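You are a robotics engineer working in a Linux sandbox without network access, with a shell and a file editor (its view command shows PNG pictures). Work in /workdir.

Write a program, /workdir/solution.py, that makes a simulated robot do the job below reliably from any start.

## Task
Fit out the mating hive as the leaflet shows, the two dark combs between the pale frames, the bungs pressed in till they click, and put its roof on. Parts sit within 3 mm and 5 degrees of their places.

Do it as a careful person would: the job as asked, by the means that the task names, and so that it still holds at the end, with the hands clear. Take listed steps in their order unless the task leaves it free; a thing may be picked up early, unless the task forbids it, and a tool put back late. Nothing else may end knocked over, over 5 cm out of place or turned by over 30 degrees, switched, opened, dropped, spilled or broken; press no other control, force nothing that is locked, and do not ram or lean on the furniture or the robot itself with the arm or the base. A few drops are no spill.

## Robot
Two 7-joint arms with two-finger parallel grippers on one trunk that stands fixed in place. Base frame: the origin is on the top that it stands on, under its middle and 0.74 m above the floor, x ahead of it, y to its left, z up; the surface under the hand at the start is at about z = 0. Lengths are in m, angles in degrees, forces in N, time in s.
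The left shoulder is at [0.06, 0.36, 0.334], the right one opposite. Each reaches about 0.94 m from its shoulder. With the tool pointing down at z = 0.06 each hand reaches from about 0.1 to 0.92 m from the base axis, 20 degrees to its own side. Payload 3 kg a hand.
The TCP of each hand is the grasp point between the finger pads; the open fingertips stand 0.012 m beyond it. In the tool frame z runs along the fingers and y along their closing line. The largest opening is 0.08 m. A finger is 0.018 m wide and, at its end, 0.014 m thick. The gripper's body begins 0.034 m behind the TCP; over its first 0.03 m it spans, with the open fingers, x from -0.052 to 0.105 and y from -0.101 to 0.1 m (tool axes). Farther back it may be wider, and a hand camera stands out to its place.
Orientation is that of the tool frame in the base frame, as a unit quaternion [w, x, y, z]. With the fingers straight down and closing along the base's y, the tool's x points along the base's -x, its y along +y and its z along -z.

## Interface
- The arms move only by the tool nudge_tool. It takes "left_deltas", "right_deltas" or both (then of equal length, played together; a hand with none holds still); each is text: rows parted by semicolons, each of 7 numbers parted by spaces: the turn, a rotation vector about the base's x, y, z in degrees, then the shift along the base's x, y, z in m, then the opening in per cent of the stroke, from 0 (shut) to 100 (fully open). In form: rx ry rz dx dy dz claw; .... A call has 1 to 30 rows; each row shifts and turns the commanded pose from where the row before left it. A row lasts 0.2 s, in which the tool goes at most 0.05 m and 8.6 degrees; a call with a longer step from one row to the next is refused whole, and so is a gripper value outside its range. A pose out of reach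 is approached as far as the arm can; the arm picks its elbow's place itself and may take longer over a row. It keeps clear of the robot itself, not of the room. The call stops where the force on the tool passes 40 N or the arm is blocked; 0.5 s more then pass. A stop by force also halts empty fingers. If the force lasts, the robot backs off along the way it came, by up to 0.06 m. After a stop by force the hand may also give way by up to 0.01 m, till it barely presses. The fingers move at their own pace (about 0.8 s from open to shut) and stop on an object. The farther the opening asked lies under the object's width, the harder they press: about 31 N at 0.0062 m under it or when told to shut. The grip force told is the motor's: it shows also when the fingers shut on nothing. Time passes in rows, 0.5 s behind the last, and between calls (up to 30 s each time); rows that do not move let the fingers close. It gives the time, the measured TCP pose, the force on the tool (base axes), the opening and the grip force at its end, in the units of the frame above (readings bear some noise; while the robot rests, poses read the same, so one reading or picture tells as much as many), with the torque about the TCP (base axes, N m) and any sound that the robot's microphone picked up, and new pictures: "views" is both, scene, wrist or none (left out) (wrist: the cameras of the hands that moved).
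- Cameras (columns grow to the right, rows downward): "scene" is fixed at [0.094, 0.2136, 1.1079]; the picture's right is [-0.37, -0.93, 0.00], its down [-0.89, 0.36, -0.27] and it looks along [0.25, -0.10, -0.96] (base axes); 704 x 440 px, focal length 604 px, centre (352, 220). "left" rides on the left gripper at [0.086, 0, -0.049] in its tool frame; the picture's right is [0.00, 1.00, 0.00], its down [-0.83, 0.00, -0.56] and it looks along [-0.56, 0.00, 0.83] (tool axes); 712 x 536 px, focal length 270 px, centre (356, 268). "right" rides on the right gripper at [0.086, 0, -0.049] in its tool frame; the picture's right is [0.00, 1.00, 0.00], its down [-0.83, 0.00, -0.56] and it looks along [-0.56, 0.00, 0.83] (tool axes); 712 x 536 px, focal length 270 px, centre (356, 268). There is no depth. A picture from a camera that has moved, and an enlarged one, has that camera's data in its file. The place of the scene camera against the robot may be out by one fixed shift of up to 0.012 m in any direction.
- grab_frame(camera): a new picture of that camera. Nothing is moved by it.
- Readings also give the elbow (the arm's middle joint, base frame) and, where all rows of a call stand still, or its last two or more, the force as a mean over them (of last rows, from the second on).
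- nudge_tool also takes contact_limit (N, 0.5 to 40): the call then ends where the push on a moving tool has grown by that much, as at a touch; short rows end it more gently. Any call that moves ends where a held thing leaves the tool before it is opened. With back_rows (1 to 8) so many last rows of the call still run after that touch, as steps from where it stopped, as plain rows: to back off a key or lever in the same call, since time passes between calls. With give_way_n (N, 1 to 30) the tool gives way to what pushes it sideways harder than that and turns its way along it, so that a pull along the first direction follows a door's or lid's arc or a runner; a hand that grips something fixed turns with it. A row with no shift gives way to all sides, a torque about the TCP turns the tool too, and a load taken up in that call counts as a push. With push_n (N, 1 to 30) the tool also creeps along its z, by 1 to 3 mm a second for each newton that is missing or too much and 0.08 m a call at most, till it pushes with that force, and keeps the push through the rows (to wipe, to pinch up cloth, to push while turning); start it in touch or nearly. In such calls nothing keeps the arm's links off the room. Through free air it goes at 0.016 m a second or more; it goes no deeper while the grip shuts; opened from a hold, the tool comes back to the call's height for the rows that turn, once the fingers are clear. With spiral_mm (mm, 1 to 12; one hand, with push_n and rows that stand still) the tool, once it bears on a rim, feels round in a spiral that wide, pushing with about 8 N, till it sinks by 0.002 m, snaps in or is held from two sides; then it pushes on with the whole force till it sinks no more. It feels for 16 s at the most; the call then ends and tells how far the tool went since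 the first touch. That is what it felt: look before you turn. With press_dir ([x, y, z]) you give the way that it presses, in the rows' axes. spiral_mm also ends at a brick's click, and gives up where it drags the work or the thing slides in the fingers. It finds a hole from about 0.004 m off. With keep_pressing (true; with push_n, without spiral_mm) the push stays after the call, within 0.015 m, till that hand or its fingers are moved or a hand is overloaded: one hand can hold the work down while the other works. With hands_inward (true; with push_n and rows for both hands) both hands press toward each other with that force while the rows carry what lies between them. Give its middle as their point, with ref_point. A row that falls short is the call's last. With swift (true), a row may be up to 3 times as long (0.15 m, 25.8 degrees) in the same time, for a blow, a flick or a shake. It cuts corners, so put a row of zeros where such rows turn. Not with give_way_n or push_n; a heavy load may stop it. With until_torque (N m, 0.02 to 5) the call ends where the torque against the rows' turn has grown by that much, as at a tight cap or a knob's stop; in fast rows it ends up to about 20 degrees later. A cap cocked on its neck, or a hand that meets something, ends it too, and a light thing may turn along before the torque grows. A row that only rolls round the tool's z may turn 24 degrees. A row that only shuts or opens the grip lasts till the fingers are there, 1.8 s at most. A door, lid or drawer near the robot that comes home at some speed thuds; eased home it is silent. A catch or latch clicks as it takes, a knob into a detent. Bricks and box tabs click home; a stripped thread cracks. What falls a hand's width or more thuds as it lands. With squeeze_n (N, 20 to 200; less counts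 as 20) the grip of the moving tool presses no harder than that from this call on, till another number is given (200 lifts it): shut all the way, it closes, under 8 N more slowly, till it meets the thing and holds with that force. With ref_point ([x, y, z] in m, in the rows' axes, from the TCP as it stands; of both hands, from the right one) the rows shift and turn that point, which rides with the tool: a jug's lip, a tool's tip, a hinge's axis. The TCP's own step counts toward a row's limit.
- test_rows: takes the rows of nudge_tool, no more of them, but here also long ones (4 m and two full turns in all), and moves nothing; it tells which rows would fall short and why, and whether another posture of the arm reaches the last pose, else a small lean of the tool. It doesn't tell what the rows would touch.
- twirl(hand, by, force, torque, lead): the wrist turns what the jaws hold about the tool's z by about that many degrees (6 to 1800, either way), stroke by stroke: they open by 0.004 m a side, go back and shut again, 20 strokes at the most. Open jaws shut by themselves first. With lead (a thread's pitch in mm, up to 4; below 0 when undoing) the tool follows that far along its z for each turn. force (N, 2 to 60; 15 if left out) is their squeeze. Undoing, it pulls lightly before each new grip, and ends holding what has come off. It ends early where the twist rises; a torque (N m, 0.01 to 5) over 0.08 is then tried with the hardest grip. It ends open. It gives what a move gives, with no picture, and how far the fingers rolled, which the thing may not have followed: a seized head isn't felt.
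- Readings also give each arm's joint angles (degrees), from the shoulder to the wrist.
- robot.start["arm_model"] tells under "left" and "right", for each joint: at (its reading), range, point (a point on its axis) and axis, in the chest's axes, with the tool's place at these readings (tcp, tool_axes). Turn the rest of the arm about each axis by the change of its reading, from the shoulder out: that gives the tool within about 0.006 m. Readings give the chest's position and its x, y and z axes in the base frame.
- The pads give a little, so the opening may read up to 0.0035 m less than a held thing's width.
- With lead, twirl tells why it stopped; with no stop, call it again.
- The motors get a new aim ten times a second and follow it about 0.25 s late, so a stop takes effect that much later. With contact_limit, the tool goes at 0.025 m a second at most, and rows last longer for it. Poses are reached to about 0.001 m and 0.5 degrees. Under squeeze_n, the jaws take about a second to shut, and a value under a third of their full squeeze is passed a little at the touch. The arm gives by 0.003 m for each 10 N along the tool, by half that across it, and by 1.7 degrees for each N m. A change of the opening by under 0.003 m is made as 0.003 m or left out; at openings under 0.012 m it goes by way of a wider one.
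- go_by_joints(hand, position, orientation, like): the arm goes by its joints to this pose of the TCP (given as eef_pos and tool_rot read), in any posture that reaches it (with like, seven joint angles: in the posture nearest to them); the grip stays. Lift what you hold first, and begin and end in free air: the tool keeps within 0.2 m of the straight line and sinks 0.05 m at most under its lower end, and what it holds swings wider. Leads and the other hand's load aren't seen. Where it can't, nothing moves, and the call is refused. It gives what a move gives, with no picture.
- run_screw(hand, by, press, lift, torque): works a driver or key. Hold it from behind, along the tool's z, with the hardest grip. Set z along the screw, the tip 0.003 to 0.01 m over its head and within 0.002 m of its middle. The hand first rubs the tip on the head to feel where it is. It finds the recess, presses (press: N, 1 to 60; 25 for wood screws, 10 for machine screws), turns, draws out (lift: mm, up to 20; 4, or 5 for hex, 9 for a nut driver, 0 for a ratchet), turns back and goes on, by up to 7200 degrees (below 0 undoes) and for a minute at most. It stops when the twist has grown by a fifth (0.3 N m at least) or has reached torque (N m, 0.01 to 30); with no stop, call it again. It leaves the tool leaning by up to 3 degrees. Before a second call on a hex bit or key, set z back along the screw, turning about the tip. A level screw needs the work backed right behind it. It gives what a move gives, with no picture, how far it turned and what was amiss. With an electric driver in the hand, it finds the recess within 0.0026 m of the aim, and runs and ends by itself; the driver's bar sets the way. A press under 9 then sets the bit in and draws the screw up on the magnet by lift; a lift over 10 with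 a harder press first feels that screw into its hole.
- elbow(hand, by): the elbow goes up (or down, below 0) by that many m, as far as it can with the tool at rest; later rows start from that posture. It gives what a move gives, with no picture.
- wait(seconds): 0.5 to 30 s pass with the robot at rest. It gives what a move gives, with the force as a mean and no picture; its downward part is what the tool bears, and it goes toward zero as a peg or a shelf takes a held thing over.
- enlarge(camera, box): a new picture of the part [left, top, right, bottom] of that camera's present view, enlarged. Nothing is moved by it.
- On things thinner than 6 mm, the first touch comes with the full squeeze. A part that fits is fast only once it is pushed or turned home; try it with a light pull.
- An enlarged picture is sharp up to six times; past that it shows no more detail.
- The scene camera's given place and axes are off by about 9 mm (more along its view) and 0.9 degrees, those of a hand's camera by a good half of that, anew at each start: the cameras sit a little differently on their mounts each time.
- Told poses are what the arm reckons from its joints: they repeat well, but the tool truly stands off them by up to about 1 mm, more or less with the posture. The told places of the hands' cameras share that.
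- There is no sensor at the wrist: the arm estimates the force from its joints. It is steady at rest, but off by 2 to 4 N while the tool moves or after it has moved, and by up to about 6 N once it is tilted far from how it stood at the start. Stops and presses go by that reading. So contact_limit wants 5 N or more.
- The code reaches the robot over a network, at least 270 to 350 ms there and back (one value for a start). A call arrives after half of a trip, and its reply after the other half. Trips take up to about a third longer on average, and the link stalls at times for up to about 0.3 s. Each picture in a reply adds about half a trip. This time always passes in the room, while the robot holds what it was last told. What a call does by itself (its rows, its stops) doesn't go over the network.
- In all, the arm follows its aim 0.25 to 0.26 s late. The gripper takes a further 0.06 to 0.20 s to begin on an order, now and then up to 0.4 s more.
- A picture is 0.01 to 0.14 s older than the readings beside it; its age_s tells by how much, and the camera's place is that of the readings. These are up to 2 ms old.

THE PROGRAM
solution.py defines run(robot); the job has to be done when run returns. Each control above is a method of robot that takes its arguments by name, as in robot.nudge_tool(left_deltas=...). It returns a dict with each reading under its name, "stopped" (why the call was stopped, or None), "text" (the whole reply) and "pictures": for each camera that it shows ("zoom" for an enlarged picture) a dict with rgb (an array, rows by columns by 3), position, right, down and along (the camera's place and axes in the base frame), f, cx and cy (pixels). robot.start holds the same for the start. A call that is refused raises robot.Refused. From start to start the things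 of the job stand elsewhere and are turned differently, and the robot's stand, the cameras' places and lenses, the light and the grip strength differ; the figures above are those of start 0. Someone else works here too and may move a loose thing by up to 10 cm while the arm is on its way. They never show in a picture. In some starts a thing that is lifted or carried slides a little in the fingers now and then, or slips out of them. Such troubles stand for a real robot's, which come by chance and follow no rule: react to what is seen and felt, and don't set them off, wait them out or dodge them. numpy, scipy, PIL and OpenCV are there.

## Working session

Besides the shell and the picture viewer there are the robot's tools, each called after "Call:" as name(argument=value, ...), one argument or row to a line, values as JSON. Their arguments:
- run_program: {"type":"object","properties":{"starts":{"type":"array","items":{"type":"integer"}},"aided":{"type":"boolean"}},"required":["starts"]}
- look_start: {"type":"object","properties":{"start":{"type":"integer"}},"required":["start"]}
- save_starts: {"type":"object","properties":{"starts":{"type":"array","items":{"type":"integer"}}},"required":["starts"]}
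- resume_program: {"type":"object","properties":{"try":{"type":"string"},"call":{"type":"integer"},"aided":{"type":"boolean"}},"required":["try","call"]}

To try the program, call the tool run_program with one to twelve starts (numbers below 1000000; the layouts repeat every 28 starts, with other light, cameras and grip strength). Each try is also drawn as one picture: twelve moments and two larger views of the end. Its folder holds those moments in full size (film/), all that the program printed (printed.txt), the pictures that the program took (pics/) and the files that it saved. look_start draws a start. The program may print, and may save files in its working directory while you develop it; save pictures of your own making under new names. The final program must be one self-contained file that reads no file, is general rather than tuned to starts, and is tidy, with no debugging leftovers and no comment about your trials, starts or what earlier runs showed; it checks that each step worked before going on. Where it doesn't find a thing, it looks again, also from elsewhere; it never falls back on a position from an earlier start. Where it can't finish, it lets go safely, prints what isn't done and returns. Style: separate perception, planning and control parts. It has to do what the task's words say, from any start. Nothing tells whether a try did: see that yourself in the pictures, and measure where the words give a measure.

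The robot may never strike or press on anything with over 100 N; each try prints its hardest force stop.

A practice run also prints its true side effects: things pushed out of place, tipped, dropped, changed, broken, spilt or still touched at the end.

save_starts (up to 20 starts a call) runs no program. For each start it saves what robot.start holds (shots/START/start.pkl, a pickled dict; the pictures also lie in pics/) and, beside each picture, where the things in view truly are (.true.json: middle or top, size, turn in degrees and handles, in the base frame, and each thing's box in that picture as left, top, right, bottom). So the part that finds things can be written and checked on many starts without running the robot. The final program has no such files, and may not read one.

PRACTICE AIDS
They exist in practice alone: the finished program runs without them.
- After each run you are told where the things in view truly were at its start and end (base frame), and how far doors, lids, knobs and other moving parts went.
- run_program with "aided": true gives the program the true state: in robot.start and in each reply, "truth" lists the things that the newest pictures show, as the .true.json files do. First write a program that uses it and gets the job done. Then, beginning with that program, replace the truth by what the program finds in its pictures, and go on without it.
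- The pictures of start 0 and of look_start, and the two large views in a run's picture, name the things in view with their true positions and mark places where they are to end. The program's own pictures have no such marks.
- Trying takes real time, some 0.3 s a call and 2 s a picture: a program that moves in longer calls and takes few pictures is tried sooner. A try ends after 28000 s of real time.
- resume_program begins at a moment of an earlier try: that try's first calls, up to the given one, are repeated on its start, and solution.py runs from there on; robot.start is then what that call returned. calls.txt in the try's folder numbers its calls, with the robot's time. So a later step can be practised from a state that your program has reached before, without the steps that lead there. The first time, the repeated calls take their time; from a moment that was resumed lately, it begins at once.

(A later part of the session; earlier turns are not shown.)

```bash
cd /workdir; sed -n 300,540p src/f_planner.py
```

```text
            if hand_boxes(grasp.opening).along(line(*way, step=0.009)).clearance(own) > 0:
                return self.easiest(hand, self.lifts(way, 0.075), grasp.opening, self.scene.obstacles([thing]))
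        return None

    def openers(self, thing, final=True):
        """Transfers that so far have only a hand and a grasp."""
        return [Transfer(hand, grasp, grasp.cost, final) for grasp in grasps(thing.holds, thing.pose)
                for hand in self.hands]

    def with_picks(self, thing, plans):
        """Those of some transfers whose hands can take the thing, the easiest first."""
        strokes = [(plan, self.pick(plan.hand, thing, plan.grasp)) for plan in plans]
        return sorted((replace(plan, pick=stroke, cost=plan.cost + stroke.cost) for plan, stroke in strokes if stroke),
                      key=lambda plan: plan.cost)

    def with_place(self, thing, plan, targets):
        """A transfer led on to the easiest of some targets, or None."""
        obstacles, options = self.scene.obstacles([thing]), []
        for target in targets:
            contact = target @ plan.grasp.tool
            if contact[2, 2] < (-0.6 if plan.final else 0.1):
                ways = self.ways_to_seat(thing, plan.grasp, target) if plan.final else self.lifts([contact], 0.1)
                load = thing.shape.boxes.at(inverse(plan.grasp.tool))
                ways = [(penalty, way) for penalty, way in ways if load.at(way[-1]).clearance(obstacles) > 5 * MM
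                        and (len(way) < 4 or load.along(line(*way[-2:])).clearance(obstacles) > 5 * MM)]
                place = self.easiest(plan.hand, ways, (plan.grasp.hold.width + 1) * MM, obstacles)
                options += [replace(plan, place=place, target=target, cost=plan.cost + place.cost)] if place else []
        return min(options, key=lambda option: option.cost, default=None)

    def complete(self, thing, plans, targets):
        """The best of some transfers, given easiest first, that can go on to one of the targets, or None."""
        best = None
        for plan in plans:
            if best and plan.cost + 1 > best.cost:
                break
            best = min(filter(None, (best, self.with_place(thing, plan, targets))), key=lambda p: p.cost, default=None)
        return best

    def to_seat(self, part):
        """The easiest way to bring a part from where it is, maybe in a hand, to its seat, or None."""
        held = [Transfer(hand, hand.grasp, 0.0) for hand in self.hands if hand.load is part]
        plans = held or self.openers(part)
        fitting = [plan for plan in plans if plan.grasp.hold.fits and (part.seat @ plan.grasp.tool)[2, 2] < -0.6]
        direct = self.complete(part, fitting if held else self.with_picks(part, fitting), self.scene.seats(part))
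        if direct or part.upright:
            return direct
        plans = self.with_hand_overs(part, plans, (2 if held else 8) * MM)
        for plan in (plans if held else self.with_picks(part, plans))[:6]:
            meeting = self.meeting(part, plan.hand, plan.grasp, plan.meeting.grasp)
            if meeting:
                return replace(plan, meeting=meeting)
        return None

    # ----- a part that lies on its side, as the gate does, is lifted by one hand and taken over by the other

    def takers(self, part):
        """The easiest transfers by which each hand can seat a part that it has been given."""
        if part not in self.endings:
            seats, self.endings[part] = self.scene.seats(part), []
            fitting = [grasp for grasp in grasps(part.holds, seats[0]) if grasp.hold.fits and grasp.cost < 3.8]
            for hand in self.hands:
                ends = filter(None, (self.with_place(part, Transfer(hand, g, g.cost), seats[:1]) for g in fitting))
                for end, seat in itertools.product(sorted(ends, key=lambda end: end.cost)[:48 // len(seats)], seats):
                    grasp = replace(end.grasp, tool=inverse(seat) @ seats[0] @ end.grasp.tool)
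                    self.endings[part].append(replace(end, grasp=grasp, target=seat))
        return self.endings[part]

    def with_hand_overs(self, part, plans, least_gap):
        """Those of some transfers that leave room for the other hand to take the part and go on to the seat."""
        takers = [(end, hand_boxes(end.grasp.opening).at(end.grasp.tool)) for end in self.takers(part)]
        results = []
        for plan in plans:
            giver = hand_boxes(plan.grasp.opening).at(plan.grasp.tool)
            rooms = [(giver.clearance(taker), end) for end, taker in takers if end.hand is not plan.hand]
            options = [(0.5 * end.cost + 3 * np.exp(-room / 0.008), end) for room, end in rooms if room > least_gap]
            if options:
                cost, end = min(options, key=lambda option: option[0])
                results.append(replace(plan, place=end.place, target=end.target, cost=plan.cost + cost,
                                       meeting=Meeting(end.grasp)))
        return results

    def meeting_poses(self, part, given, taken, side):
        """Poses of a part in free air, with penalties, in which each hand comes from its own side."""
        pits, places = Boxes.join(self.scene.pits(part)), []
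        for x, y in itertools.product((0.36, 0.43, 0.5, 0.57), np.arange(-0.28, 0.3, 0.07)):
            room = max(pits.distance(np.array([[x, y, 0.32]]))[0], 0)
            places.append((3 * np.exp(-room / 0.03) + 4 * np.hypot(x - 0.45, y), shift(x, y, 0.32)))
        across, up = unit(given.tool[:3, 2] - taken.tool[:3, 2]), -given.tool[:3, 2] - taken.tool[:3, 2]
        opposed = np.linalg.norm(up) < 0.7
        up = unit(np.cross(across, taken.tool[:3, 1]) if opposed else up)
        local = inverse(shift(*part.shape.middle) @ from_axes(across, up))
        turns = itertools.product(range(0, 360, 45) if opposed else (0, 30, -30), (0, 15, -15), (0, -30, 30))
        turns = [turn("z", swing + 90 - 90 * side) @ turn("x", lean) @ turn("y", roll) for roll, lean, swing in turns]
        places = sorted(places, key=lambda entry: entry[0])[:4] + [(3, shift(0.45, 0, 0.32))]
        return [(penalty, place @ spin @ local) for penalty, place in places for spin in turns]

    def meeting(self, part, giver, given, taken):
        """Where and how the two hands meet."""
        taker, obstacles, best, least = self.other(giver), self.scene.obstacles([part]), None, np.inf
        for penalty, pose in self.meeting_poses(part, given, taken, taker.side):
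            if least < penalty + 3:
                break
            give, take = pose @ given.tool, pose @ taken.tool
            held = giver.arm.easy_postures(give, 1)
            arrive = len(held) and self.stroke(taker, [take, take @ shift(z=-0.08)], taken.opening, obstacles, [held[0]])
            leave = arrive and self.stroke(giver, [give, give @ shift(z=-0.08)], given.opening, obstacles,
                                           [arrive.path[0]])
            if leave and penalty + arrive.cost + leave.cost < least:
                best, least = Meeting(taken, arrive, leave), penalty + arrive.cost + leave.cost
        return best

    # ----- making room

    def next_move(self, part):
        """The thing to move next for fitting a part, and the way: straight to the seat if that is easy enough."""
        self.endings = {}
        direct = self.to_seat(part)
        if part.pose is not None and (direct is None or direct.cost > self.EASY):
            limit = min(direct.cost - 2, self.EASY + 1.5) if direct else np.inf
            detour = self.slide(part, limit) or (part.upright or not direct) and self.relay(part, part, limit)
            if detour and (direct is None or detour.cost < direct.cost):
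                return part, detour
            for thing in self.neighbours(part) if direct is None else ():
                relay = self.helps(part, thing, None) and self.relay(thing, part, np.inf)
                if relay:
                    return thing, relay
        if direct is None:
            raise DeadEnd(f"there is no way to take the {part.name} to its seat")
        return part, direct

    def neighbours(self, part):
        """The other parts that stand on the table near a part, the nearest first."""
        loose = [other for other in self.scene.known([part])
                 if other.lays and other.upright and other.pose[2, 3] < 4 * MM]
        gaps = [(other.boxes.clearance(part.boxes, 0.15), other) for other in loose]
        return [other for distance, other in sorted(gaps, key=lambda entry: entry[0]) if distance < 0.12]

    def helps(self, part, moved, spot):
        """Whether a part can be taken, or slid free, once another thing stands at a spot."""
        with moved.imagined_at(spot):
            return bool(self.to_seat(part) or self.slide(part, np.inf))

    def outreach(self, point):
        """How far a place lies from the nearer arm's foot."""
        return min(np.linalg.norm((point - hand.arm.shoulder)[:2]) for hand in self.hands)

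    def slide(self, part, limit):
        """A way to slide a flat part to where bringing it to its seat costs less than the limit, or None."""
        presses = self.presses(part)
        if not presses:
            return None
        plans = self.openers(part)
        plans = (filter(None, (self.with_place(part, plan, self.scene.seats(part)) for plan in plans)) if part.upright
                 else self.with_hand_overs(part, plans, 12 * MM))
        plans = sorted(plans, key=lambda plan: plan.cost)[:40]
        obstacles, options = self.scene.obstacles([part], table=False), []
        needed = min(part.boxes.clearance(obstacles) - 0.5 * MM, 6 * MM)
        for distance, way in itertools.product((0.03, 0.05, 0.075, 0.1, 0.14, 0.19), range(0, 360, 15)):
            motion = shift(*distance * turn("z", way)[:3, 0])
            end = motion @ part.pose
            if part.shape.boxes.along(line(part.pose, end, 0.01)).clearance(obstacles) > needed:
                rooms = [hand_boxes(plan.grasp.opening).at(end @ plan.grasp.tool).clearance(obstacles) for plan in plans]
                roomy = sorted(((plan.cost + 10 * np.exp(-room / 0.01), plan) for room, plan in zip(rooms, plans)
                                if room > 7 * MM), key=lambda entry: entry[0])
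                effort = 8 * distance + 30 * max(0.3 - self.outreach(end[:3, 3]), 0)
                options += [(effort + roomy[0][0], effort, motion, [plan for _, plan in roomy[:6]])] if roomy else []
        rated = []
        for _, effort, motion, plans in sorted(options, key=lambda option: option[0])[:40]:
            with part.imagined_at(motion @ part.pose):
                rated += [(effort + plan.cost, motion) for plan in self.with_picks(part, plans)[:1] if plan.cost < limit]
        slides = (self.press_and_slide(part, presses, motion) for _, motion in sorted(rated, key=lambda r: r[0])[:12])
        return next(filter(None, slides), None)

    def presses(self, part):
        """The easiest ways to set the shut fingertips on a part that lies low, as slides that go nowhere yet."""
        obstacles, slides = self.scene.obstacles([part]), []
        pads = part.pads if part.boxes.corners()[:, 2].max() < 0.07 else []
        for (rank, pad), yaw, tilt in itertools.product(enumerate(pads), range(0, 360, 30), (0, 25)):
            above = apply(part.pose, np.array(pad) * MM) + Z
            top = above - part.boxes.cast(above, -Z[None])[0] * Z
            way = [raised(tool_down(top, yaw, tilt), fingertip_reach(tilt) + rise) for rise in (0, 0.045, 0.12)]
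            for hand in self.hands if hand_boxes(0).at(raised(way[0], 6 * MM)).clearance(part.boxes) > 0 else ():
                stroke = self.stroke(hand, way, 0.0, obstacles)
                slides += [Slide(hand, stroke, np.eye(4), stroke.cost + 0.6 * min(rank, 1) + tilt / 20)] if stroke else []
        return sorted(slides, key=lambda slide: slide.cost)[:16]

    def press_and_slide(self, part, presses, motion):
        obstacles, slides = self.scene.obstacles([part]), []
        for press in presses:
            way = press.stroke.way
            stroke = self.stroke(press.hand, [motion @ way[-1], motion @ way[0], *way], 0.0, obstacles)
            slides += [Slide(press.hand, replace(stroke, way=way), motion, stroke.cost + press.cost)] if stroke else []
        return min(slides, key=lambda slide: slide.cost, default=None)

    def free_spots(self, thing, lay, hand, near):
        """Pairs of opposite poses in which a hand can lay a thing on the table to be taken up again, the best first."""
        obstacles, front = self.scene.obstacles([thing], table=False), apply(self.scene.hive.pose, [-0.1, 0, 0])
        tall = Boxes.join(other.boxes for other in self.scene.known([thing]) if other.shape is not BUNG)
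        lay, spots = shift(*-apply(lay, thing.shape.middle)[:2]) @ lay, []
        for x, y, yaw in itertools.product(np.arange(0.2, 0.68, 0.04), np.arange(-0.56, 0.6, 0.04), (0, 90)):
            point = np.array([x, self.scene.centre[1] + y, 0])
            pair = [shift(*point) @ turn("z", yaw + half) @ lay for half in (0, 180)]
            boxes, outreach = thing.shape.boxes.at(pair[0]), self.outreach(point)
            if (outreach > 0.24 and 0.24 < np.linalg.norm((point - hand.arm.shoulder)[:2]) < 0.76
                    and np.linalg.norm(point - front) > 0.22 and boxes.clearance(obstacles) > 0.02):
                spots.append((3 * np.exp(-boxes.clearance(tall, 0.1) / 0.04) + 12 * max(0.34 - outreach, 0)
                              + np.linalg.norm(point - near) + abs(point[1]) * (lay[2, 2] < 0.9), pair))
        return [pair for _, pair in sorted(spots, key=lambda entry: entry[0])]

    def relay(self, moved, part, limit):
        """A way to set a thing down on a free spot from which it can be fitted, and which frees a part; or None."""
        for lay in moved.lays:
            plans = [plan for plan in self.openers(moved, final=False)
                     if (lay @ plan.grasp.tool)[2, 2] < 0.1 and abs((lay @ plan.grasp.tool)[2, 1]) < 0.5]
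            picks, tries = self.with_picks(moved, plans), 8
            for pair in self.free_spots(moved, lay, picks[0].hand, moved.middle)[:30] if picks else ():
                plan = tries > 0 and self.complete(moved, picks[:16], pair)
                if plan:
                    with moved.imagined_at(plan.target):
                        onward = self.to_seat(moved)
                    tries -= not moved.upright
                    if onward and onward.cost < min(limit, self.EASY + 1.5 + 3 * bool(onward.meeting)):
                        if moved is part or self.helps(part, moved, plan.target):
                            return plan
                        tries -= 3
        return None

    def putting_back(self, hand):
        """A way to set a held thing down: where it lay, on a free spot, or at the worst just as it hangs."""
        thing, plan = hand.load, Transfer(hand, hand.grasp, 0.0, final=False)
        hanging = raised(hand.load_pose, -thing.shape.boxes.at(hand.load_pose).corners()[:, 2].min())
        spots = (pair for lay in [*thing.lays, hanging] for pair in self.free_spots(thing, lay, hand, hanging[:3, 3])[:12])
        for targets in itertools.chain([[hand.origin]] * (hand.origin is not None), spots):
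            result = self.with_place(thing, plan, targets)
            if result:
                return result
        raise DeadEnd(f"there is no way to put the {thing.name} back")
```

```bash
cd /workdir; cat src/g_control.py
```

```text
# =====================================================================================
# Control
# =====================================================================================

class Link:
    """The robot's interface and its latest reply."""

    def __init__(self, robot):
        self.robot, self.reply = robot, robot.start
        self.clicks = 0

    def call(self, control, **arguments):
        try:
            reply = getattr(self.robot, control)(**arguments)
        except self.robot.Refused as refusal:
            raise Trouble(f"{control} was refused: {refusal}") from None
        self.clicks += any(sound in str(reply.get("heard")) for sound in ("click", "snap"))
        self.reply = {**self.reply, **reply}
        return self.reply


class Hand:
    """One arm with its gripper and camera."""

    STROKE = 0.08

    def __init__(self, link, name):
        self.link, self.name = link, name
        self.arm = Arm(link.reply["arm_model"][name], np.array(link.reply["chest position"]))
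        self.side = np.sign(self.arm.shoulder[1])
        self.camera, self.mount = Camera(), inverse(self.tool) @ camera_pose(link.reply["pictures"][name])
        self.aim, self.opening = self.tool, self.STROKE
        self.load = self.grasp = self.origin = None  # what it holds, how, and where that lay
        self.stroke = None  # the straight way that the tool is on

    def _reading(self, name):
        return np.array(self.link.reply[f"{self.name}_{name}"])

    @property
    def tool(self):
        pose = shift(*self._reading("eef_pos"))
        pose[:3, :3] = Rotation.from_quat(np.roll(self._reading("tool_rot"), -1)).as_matrix()
        return pose

    @property
    def joints(self):
        return self._reading("joint angles")

    @property
    def width(self):
        return float(self._reading("grip_width"))

    @property
    def force(self):
        return self._reading("force")

    @property
    def body(self):
        """The hand and what it holds, in the tool frame."""
        held = [self.load.shape.boxes.at(inverse(self.grasp.tool))] if self.load else []
        return Boxes.join([hand_boxes(self.width)] + held)

    @property
    def load_pose(self):
        return self.tool @ inverse(self.grasp.tool)

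    def load_middles(self, tools):
        """Where the middle of the load is at several poses of the tool."""
        return tools[:, :3] @ inverse(self.grasp.tool) @ np.r_[self.load.shape.middle, 1]

    @property
    def holds_on(self):
        return self.width > MM and abs(self.width - self.grasp.hold.width * MM + MM) < 4 * MM

    def go(self, posture, tool=None):
        """Go to a posture by the joints."""
        tool = self.arm.tool(posture) if tool is None else tool
        reply = self.link.call("go_by_joints", hand=self.name, position=tool[:3, 3].tolist(), like=posture.tolist(),
                               orientation=np.roll(Rotation.from_matrix(tool[:3, :3]).as_quat(), 1).tolist())
        arrived = not reply["stopped"] and gap(tool, self.tool)[0] < 0.01
        self.aim = tool if arrived else self.tool
        self.check_load()
        if not arrived:
            raise Trouble(f"the {self.name} arm didn't arrive: {reply['stopped']}")

    def play(self, poses, **options):
        """Move through poses, one a row. Returns why it stopped early, or None."""
        for first in range(0, len(poses), 30):
            way = [self.aim] + poses[first:first + 30]
            rows = [(*rotation_between(a, b), *(b - a)[:3, 3], 100 * self.opening / self.STROKE)
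                    for a, b in zip(way, way[1:])]
            text = "; ".join(" ".join(f"{value:.6f}" for value in row) for row in rows)
            reply = self.link.call("nudge_tool", **{f"{self.name}_deltas": text}, views="none", **options)
            self.aim = way[-1]
            if reply["stopped"] or "out of reach" in reply["text"]:
                fine = [pose for a, b in zip(way, way[1:]) for pose in line(a, b, step=0.25 * MM)]
                self.aim = min(fine, key=lambda pose: np.linalg.norm((pose - self.tool)[:3, 3]))
            self.check_load()
            if reply["stopped"]:
                return reply["stopped"]
            if "out of reach" in reply["text"]:
                raise OutOfReach(f"the {self.name} hand can't reach its aim")
        return None

    def move(self, pose, step=0.03):
        """Move straight through free air."""
        reason = self.play(line(self.aim, pose, step, angle=6.0))
        if reason:
            raise Trouble(f"the {self.name} hand was stopped: {reason}")
        if gap(self.aim, self.tool)[0] > 1.5 * MM:
            self.aim = self.tool

    def feel(self, poses, force=6.0, step=0.004):
        """Move slowly through poses. Returns whether a touch ended the move."""
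        way = [self.aim] + poses
        reason = self.play([pose for a, b in zip(way, way[1:]) for pose in line(a, b, step, 2.0)], contact_limit=force)
        return reason is not None

    def spiral(self, width, force):
        """Press down and feel round until the load sinks into a hole."""
        self.play([self.aim], push_n=force, spiral_mm=width / MM, press_dir=[0, 0, -1])
        self.aim = self.tool

    def trimmed(self, pose):
        """The aim that brings the tool to a pose, given how far it now lags its aim."""
        aim = pose.copy()
        aim[:3, :3] = self.aim[:3, :3] @ self.tool[:3, :3].T @ pose[:3, :3]
        return shift(*(self.aim - self.tool)[:3, 3]) @ aim

    def set_opening(self, opening):
        self.opening = float(np.clip(opening, 0.0, self.STROKE))
        self.play([self.aim])

    def grip(self, thing, grasp):
        self.set_opening(0.0)
        self.grasp = grasp
        if not self.holds_on:
            self.set_opening(grasp.opening)
            raise Trouble(f"the {self.name} hand missed the {thing.name}")
        self.load, self.origin, thing.pose = thing, thing.pose, None

    def let_go(self, spare=None):
        self.load = None
        self.set_opening(self.grasp.opening if spare is None else self.grasp.hold.width * MM + spare)

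    def check_load(self):
        if self.load and not self.holds_on:
            thing = self.load
            thing.lost_at = self.load_middles(self.tool[None])[0]
            self.let_go()
            raise Slip(f"the {thing.name} slipped out of the {self.name} hand")

    def look(self, other):
        """A picture by this hand's camera."""
        picture = self.link.call("grab_frame", camera=self.name)["pictures"][self.name]
        return View(picture, self.camera, self._screens(other))

    def _screens(self, other):
        """The parts of the robot that can be in this camera's way."""
        own = Boxes.join([finger_boxes(self.width).grown(MM), Boxes.of([(-33, 26, -105, 105, -125, -34)])]).at(self.tool)
        centres = np.vstack([self.arm.spheres(self.joints)[Arm.TRUNK], other.arm.spheres(other.joints)])
        radii = np.r_[Arm.RADII[Arm.TRUNK], Arm.RADII]
        links = Boxes(centres, np.tile(np.eye(3), (len(radii), 1, 1)), np.outer(radii, np.ones(3)))
        return Boxes.join([own, links, hand_boxes(other.width).at(other.tool), Scene.POST, Scene.FEET])
```

```bash
cd /workdir; cat src/h_job.py
```

```text
class Job:
    """Carries out the leaflet's steps and checks each of them."""

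    # Where to aim (mm from the measured seat) after each time that a part has caught on an edge.
    OFFSETS = ((0, 0), (0, 0.8), (0, -0.8), (1, 0), (-1, 0), (0, 1.6), (0, -1.6), (2, 0), (-2, 0), (0, 0))
    TOLERANCE = 4.5 * MM  # a part that hasn't sunk into its seat stands off by more than this

    def __init__(self, robot):
        self.link, self.scene = Link(robot), Scene()
        self.hands = [Hand(self.link, name) for name in HANDS]
        self.planner, self.watch = Planner(self.scene, self.hands), Watch(self.scene)
        self.attempts = []  # hands and contacts of the strokes begun in the present move

    # ----- getting about

    def travel(self, hand, posture, tool=None):
        if tool is not None or np.abs(hand.joints - posture).max() > 5:
            *vias, last = self.planner.route(hand, posture)
            for via in vias:
                hand.go(via)
            hand.go(last, tool)

    def make_way(self, hand, rest=None):
        """Send the other arm to its rest."""
        other = self.planner.other(hand)
        rest = self.planner.rest(other) if rest is None else rest
        try:
            self.travel(other, rest)
        except Trouble:
            self.travel(hand, self.planner.rest(hand))
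            self.travel(other, rest)

    def approach(self, hand, stroke):
        self.attempts.append((hand, stroke.contact))
        self.make_way(hand, stroke.rest)
        self.travel(hand, stroke.path[-1], stroke.entry)
        hand.stroke = stroke

    def withdraw(self, hand, legs=None):
        """Leave the present stroke, or its first legs, the way the tool came; gently at first."""
        stroke, hand.stroke, gentle = hand.stroke, None, 0.03
        try:
            for start, end in list(zip(stroke.way, stroke.way[1:]))[:legs] if stroke else ():
                direction = unit((end - start)[:3, 3])
                length = direction @ (end - hand.aim)[:3, 3]
                for stretch, step in ((min(length, gentle), 0.008), (length - gentle, 0.03)):
                    if stretch > MM:
                        hand.move(shift(*stretch * direction) @ hand.aim, step)
                gentle = 0.0 if length > MM else gentle
        except Slip:
            hand.stroke = stroke
            raise

    # ----- looking

    def look(self, hand):
        return hand.look(self.planner.other(hand))

    def look_at(self, hand, target, yaws=range(0, 360, 45), pitches=(0,), distances=(0.45,)):
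        """A list with a picture of a point, empty if the arm can't get there."""
        try:
            self.travel(hand, *self.planner.viewpoint(hand, target, yaws, pitches, distances))
        except Trouble:
            return []
        return [self.look(hand)]

    def survey(self):
        """Find the hive, align both cameras on it, and find all other things."""
        views = []
        for x, y in ((0.34, 0.33), (0.45, 0.2), (0.4, 0.45)):
            for hand in self.hands:
                views += self.look_at(hand, (x, y * hand.side, 0), (0,), distances=(0.58,))
            self.watch.first_sight_of_hive(views[-2:])
            if self.scene.hive.pose is not None:
                break
        else:
            raise Trouble("the hive is nowhere to be seen")
        for hand in self.hands:
            self.make_way(hand)
            middle = apply(self.scene.hive.pose, [0, 0, 0.08])
            toward = heading(middle - hand.arm.shoulder)
            for swing, pitches in ((-70, (15, 25, 5)), (0, (30, 40, 20)), (70, (20, 10, 30))):
                yaws = toward + swing * hand.side + np.array([0, -20, 20])
                views += self.look_at(hand, middle, yaws, pitches, (0.34, 0.42, 0.5))
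            views += self.look_at(hand, middle + [0.22, 0.15 * hand.side, -0.08])
            own = [view for view in views if view.camera is hand.camera]
            self.scene.hive.pose = calibrate(hand.camera, own, self.scene.hive.pose)
        for thing in self.missing():
            self.watch.find(thing, views)

    def missing(self):
        return [thing for thing in self.scene.things
                if thing.pose is None and thing not in [hand.load for hand in self.hands]]

    def onlookers(self, point):
        """The hands, first the one that is better placed to look at a point."""
        return sorted(self.hands, key=lambda hand: abs(np.linalg.norm(hand.arm.shoulder - point) - 0.5) + bool(hand.load))

    def look_round(self, point):
        """Pictures of a place on the table from above and from the sides."""
        target, views = np.r_[point[:2], 0.05], []
        for hand in self.onlookers(target):
            if len(views) < 3:
                self.make_way(hand)
                views += self.look_at(hand, target, pitches=(0, 10), distances=(0.42, 0.5))
                for yaw in heading(target - hand.arm.shoulder) + np.array([0, -110, 110]):
                    views += self.look_at(hand, target, yaw + np.array([0, -25, 25]), (22, 32), (0.33, 0.4))
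        return views

    def look_for_missing(self):
        """Look where things went missing, and then at the table from more places, until every thing is found."""
        views = []
        for thing in self.missing():
            if thing.lost_at is not None:
                views = self.look_round(thing.lost_at)
                if views:
                    self.watch.find(thing, views, thing.lost_at)
                    self.watch.notice_changes(views, [thing])
        for x, y in ((0.15, 0.2), (0.15, -0.2), (-0.05, 0.35), (-0.05, -0.35), (0.2, 0.45), (0.2, -0.45), (0.25, 0)):
            if not self.missing():
                return
            target = shift(x, y)[:3, 3] + self.scene.centre
            hand = self.onlookers(target)[0]
            self.make_way(hand)
            views += self.look_at(hand, target, pitches=(0, 15), distances=(0.45, 0.55))
            for thing in self.missing() if views else ():
                self.watch.find(thing, views)

    def close_in(self, hand, thing, stroke):
        """Bring the tool near to its place on a thing, watching for changes. Returns the way that is left."""
        planned, back = thing.pose, shift_between(*stroke.way[:2])
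        for near in (False, True):
            if near:
                hand.move(back @ thing.pose @ inverse(planned) @ stroke.contact)
            view = self.look(hand)
            seen = self.watch.follow(thing, view)
            others = [] if near else self.watch.notice_changes([view], [thing])
            if others or not seen or not close(planned, thing.pose, 0.008, 6):
                raise Trouble(f"the {(others or [thing])[0].name} is not where it was")
        contact = thing.pose @ inverse(planned) @ stroke.contact
        return blend(back @ contact, contact, 0.25), contact

    def measure_load(self, hand, view):
        pose = self.watch.free_pose(hand.load.shape, [hand.load_pose], view, hand.tool, Watch.HELD)
        if pose is None:
            raise Trouble(f"the {hand.load.name} can't be made out in the {hand.name} hand")
        hand.grasp = replace(hand.grasp, tool=inverse(pose) @ hand.tool)

    # ----- moving things

    def take(self, thing, plan):
        hand = plan.hand
        hand.set_opening(plan.grasp.opening)
        self.approach(hand, plan.pick)
        near, contact = self.close_in(hand, thing, plan.pick)
        if hand.feel([hand.trimmed(near), hand.trimmed(contact)]):
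            if gap(hand.tool, contact)[0] > 3 * MM:
                raise Trouble(f"the {hand.name} hand met something on the way to the {thing.name}")
            hand.move(raised(hand.tool, 0.5 * MM))
        hand.grip(thing, replace(plan.grasp, tool=inverse(thing.pose) @ hand.tool))
        self.withdraw(hand)

    def hand_over(self, plan):
        giver, taker, meeting = plan.hand, self.planner.other(plan.hand), plan.meeting
        thing = giver.load
        taker.set_opening(meeting.grasp.opening)
        self.make_way(giver)
        self.travel(giver, meeting.arrive.rest, meeting.leave.contact)
        self.measure_load(giver, self.look(giver))
        self.travel(taker, meeting.arrive.path[-1], meeting.arrive.entry)
        taker.stroke, pose = meeting.arrive, giver.load_pose
        for standoff in (0.06, 0.03):
            taker.move(pose @ meeting.grasp.tool @ shift(z=-standoff))
            pose = self.watch.free_pose(thing.shape, [pose], self.look(taker), upright_frame(thing.shape, pose),
                                        [(2, 2, 2, 1, 1, 1), Watch.LOOSE[0]])
            if pose is None:
                raise Trouble(f"the {taker.name} hand can't make out the {thing.name}")
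        contact = taker.trimmed(pose @ meeting.grasp.tool)
        if taker.feel([contact @ shift(z=-0.025), contact]):
            raise Trouble(f"the {taker.name} hand met something on the way to the {thing.name}")
        taker.grip(thing, replace(meeting.grasp, tool=inverse(pose) @ taker.tool))
        giver.stroke, taker.stroke = meeting.leave, None
        giver.let_go()
        self.withdraw(giver)
        return taker

    def set_down(self, plan):
        """Lower the held thing until it stands, and let it go."""
        hand, thing = plan.hand, plan.hand.load
        self.approach(hand, plan.place)
        with suppress(Trouble):
            self.measure_load(hand, self.look(hand))
        goal = plan.target @ hand.grasp.tool
        hand.move(shift_between(*plan.place.way) @ goal)
        hand.feel([raised(goal, 0.006)], step=0.01) or hand.feel([raised(goal, -3 * MM)], step=MM)
        self.scene.set_pose(thing, hand.load_pose)
        hand.let_go()
        self.withdraw(hand)
        self.watch.follow(thing, self.look(hand))

    def slide(self, thing, plan):
        """Land the shut fingertips softly on a thing, press a little, and draw it along."""
        hand = plan.hand
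        hand.set_opening(0.06)
        self.approach(hand, plan.stroke)
        _, contact = self.close_in(hand, thing, plan.stroke)
        hand.set_opening(0.0)
        touched = hand.feel([raised(contact, 5 * MM)]) or hand.feel([raised(contact, -6 * MM)], 5.0, 0.7 * MM)
        if not touched or gap(hand.tool, contact)[0] > 6 * MM:
            raise Trouble(f"the {hand.name} hand didn't land on the {thing.name}")
        landed, pressed = hand.tool, raised(hand.aim, -(3.5 if thing.shape is ROOF else 2.5) * MM)
        reason = hand.play(line(hand.aim, pressed, 0.6 * MM) + line(pressed, plan.motion @ pressed, 0.004))
        self.scene.set_pose(thing, shift_between(landed, hand.tool) @ thing.pose)
        hand.move(raised(hand.aim, 0.02))
        self.withdraw(hand)
        hand.set_opening(0.06)
        if not self.watch.follow(thing, self.look(hand)) or reason:
            raise Trouble(f"sliding the {thing.name} didn't work")

    # ----- fitting

    def seat_in_view(self, part, seat, view, screens):
        """Where a view shows a seat that was planned for; a bung's is in the crown board."""
        base = self.scene.crown if part.shape is BUNG else self.scene.hive
        pose = self.watch.steady_pose(base, view, screens)
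        if pose is None:
            self.watch.notice_changes([view])
            raise Trouble(f"the {base.name} isn't seen where it was")
        hive = pose @ inverse(base.seat) if part.shape is BUNG else pose
        return min(self.scene.seats(part, hive), key=lambda option: gap(option, seat)[1])

    def preview_seat(self, part, plan):
        """Measure a seat with the empty hand, for a part that will hide it."""
        plan.hand.set_opening(Hand.STROKE)
        self.approach(plan.hand, plan.place)
        plan.hand.stroke = None
        return self.seat_in_view(part, plan.target, self.look(plan.hand), Boxes.of([]))

    def line_up(self, hand, seat, measured):
        """The aim that puts the held part on its seat, from a new picture."""
        part, view = hand.load, self.look(hand)
        self.measure_load(hand, view)
        if measured is None:
            measured = self.seat_in_view(part, seat, view, part.shape.bulk.at(hand.load_pose))
        return hand.trimmed(measured @ hand.grasp.tool)

    def insert(self, hand, stroke, seat, measured):
        """Lower the held part onto its seat, lining it up before each narrow place and after each snag.

        Returns how far over its seat it has stopped.
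        """
        part, stops = hand.load, [stop * MM for stop in hand.load.stops]
        self.approach(hand, stroke)
        goal = self.line_up(hand, seat, measured)
        for waypoint in stroke.way[:1:-1]:
            hand.move(shift_between(stroke.way[1], waypoint) @ raised(goal, stops[0]))
        hand.move(raised(hand.aim, stops[0] - (hand.aim - goal)[2, 3]), step=0.015)
        height, snags, offset = stops[0], list(self.OFFSETS), np.eye(4)
        while snags:
            goal, drop = offset @ self.line_up(hand, seat, measured), release_height(part, hand.grasp)
            onward = max([stop for stop in stops if stop < height] + [drop or -2 * MM])
            first = max(height - 0.022, onward)
            try:
                touched = (hand.feel([raised(goal, height), raised(goal, first)], 8.0, 0.002)
                           or first > onward and hand.feel([raised(goal, onward)], 8.0))
            except OutOfReach:
                if (hand.tool - goal)[2, 3] > drop + 0.015:
                    raise
                return (hand.tool - goal)[2, 3]
            left = (hand.tool - goal)[2, 3]
            if left < drop + part.slack * MM and (touched or onward not in stops):
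                return left
            height = onward
            if touched or onward not in stops:
                height = min(stop for stop in stops + [max(left + 0.006, stops[0])] if stop > left)
                offset = shift(*seat[:3, :2] @ snags.pop(0) * MM)
            hand.move(raised(hand.aim, height - (hand.aim - goal)[2, 3]), step=0.008)
        raise Trouble(f"the {part.name} doesn't go in")

    def press_home(self, hand, height, clicks):
        """Feel round for the hole if the bung stands on its rim, and push it down, harder each time, until it clicks."""
        if height > 3.5 * MM:
            hand.spiral(5 * MM, 12.0)
        for force in (24.0, 36.0):
            if self.link.clicks == clicks:
                hand.feel([raised(hand.tool, -(5 + 0.35 * force) * MM)], force, 1.5 * MM)
        if self.link.clicks == clicks:
            raise Trouble(f"the {hand.load.name} doesn't click")
        hand.load.clicked = True

    def shake_down(self, hand, seat):
        """Nudge a frame to and fro between the opened fingers, in case it has landed beside its notches."""
        ways = [shift(*seat[:3, 1] * across * MM) @ hand.aim for across in (-1.5, 1.5, -2.3, 2.3, 0)]
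        hand.play([pose for pose in ways for _ in range(2)])

    def sits_right(self, hand, part, seat, measured):
        """Measure a part that has been let go, and compare that with its seat."""
        view = self.look(hand)
        seat = self.seat_in_view(part, seat, view, Boxes.of([])) if part.shape is not ROOF else measured
        pose = self.watch.free_pose(part.shape, [part.pose, seat], view, upright_frame(part.shape, part.pose),
                                    [(1.5, 1.5, 1.5, 1, 1, 1), *Watch.LOOSE], [part])
        if pose is None:
            return None
        part.pose = pose
        return self.sits_at(part, seat)

    def sits_at(self, part, seat):
        middle = shift(*part.shape.middle)
        return close(part.pose @ middle, seat @ middle, self.TOLERANCE, 5 if part.shape is not BUNG else 180)

    def has_landed_right(self, part):
        """Whether a part is in its seat already, or in its twin's, which then becomes its own."""
        for twin in self.scene.twins(part) if part.pose is not None and (part.clicked or part.shape is not BUNG) else ():
            if any(self.sits_at(part, seat) for seat in self.scene.seats(twin)):
                part.seat, twin.seat = twin.seat, part.seat
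                return True
        return False

    def fit(self, part, plan):
        measured = self.preview_seat(part, plan) if part.shape in (CROWN, ROOF) else None
        if plan.pick:
            self.take(part, plan)
        hand, clicks = self.hand_over(plan) if plan.meeting else plan.hand, self.link.clicks
        height = self.insert(hand, plan.place, plan.target, measured)
        if part.shape is BUNG:
            self.press_home(hand, height, clicks)
        drop = release_height(part, hand.grasp)
        part.pose = raised(hand.load_pose, -drop)
        hand.let_go(2.5 * MM)
        if drop:
            self.shake_down(hand, plan.target)
        self.withdraw(hand, legs=2)
        hand.set_opening(Hand.STROKE)
        verdict = self.sits_right(hand, part, plan.target, measured)
        if not verdict:
            self.travel(hand, *self.planner.viewpoint(hand, part.middle, range(0, 360, 45), (0, 15), (0.28, 0.35)))
            verdict = self.sits_right(hand, part, plan.target, measured)
        if not verdict:
            self.scene.set_pose(part, None if verdict is None else part.pose)
            raise Trouble(f"the {part.name} doesn't sit right")
        self.scene.count_fitted(part)

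    # ----- the job

    def put_back(self, hand):
        self.set_down(self.planner.putting_back(hand))

    def advance(self, part, keep_hold):
        """Make the next move toward fitting a part."""
        for hand in self.hands:
            hand.check_load()
            self.withdraw(hand)
        for hand in self.hands:
            if hand.load and (hand.load is not part or part.shape in (CROWN, ROOF) or not keep_hold):
                self.put_back(hand)
        self.look_for_missing()
        if part in self.missing():
            raise DeadEnd(f"the {part.name} isn't found")
        if self.has_landed_right(part):
            return self.scene.count_fitted(part)
        thing, plan = self.planner.next_move(part)
        if isinstance(plan, Slide):
            self.slide(thing, plan)
        elif plan.final:
            self.fit(part, plan)
        else:
            self.take(thing, plan)
            self.set_down(plan)

    def do_step(self, part):
        """Fit one part, planning anew after each trouble and looking for the part anew after a dead end."""
        tries_in_hand, dead_ends, self.planner.failures = 0, 0, []
        for _ in range(14):
            if part in self.scene.fitted or dead_ends == 3:
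                break
            tries_in_hand = tries_in_hand + 1 if any(hand.load for hand in self.hands) else 0
            self.attempts = []
            try:
                self.advance(part, keep_hold=tries_in_hand <= 3)
            except DeadEnd as trouble:
                print(f"{part.name}: {trouble}")
                part.lose()
                tries_in_hand, dead_ends = 3, dead_ends + 1
            except Trouble as trouble:
                print(f"{part.name}: {trouble}")
                self.planner.failures += self.attempts[-1:] * (4 if isinstance(trouble, OutOfReach) else 1)
        if part not in self.scene.fitted:
            raise Trouble(f"the {part.name} could not be fitted")

    def stand_clear(self):
        """Empty both hands and take them to their rests."""
        for action, hand in itertools.product((self.withdraw, self.put_back, self.make_way), self.hands):
            try:
                if action != self.put_back or hand.load:
                    action(hand)
            except Trouble as trouble:
                print(f"{hand.name} hand: {trouble}")

    def run(self):
        try:
            self.survey()
            for part in self.scene.parts:
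                self.do_step(part)
        except Trouble as trouble:
            print(f"Stopped: {trouble}.")
        if self.scene.centre is not None:
            self.stand_clear()
        undone = [part.name for part in self.scene.parts if part not in self.scene.fitted]
        print(f"Not done: {', '.join(undone)}." if undone else "The hive is fitted out.")


def run(robot):
    Job(robot).run()
```

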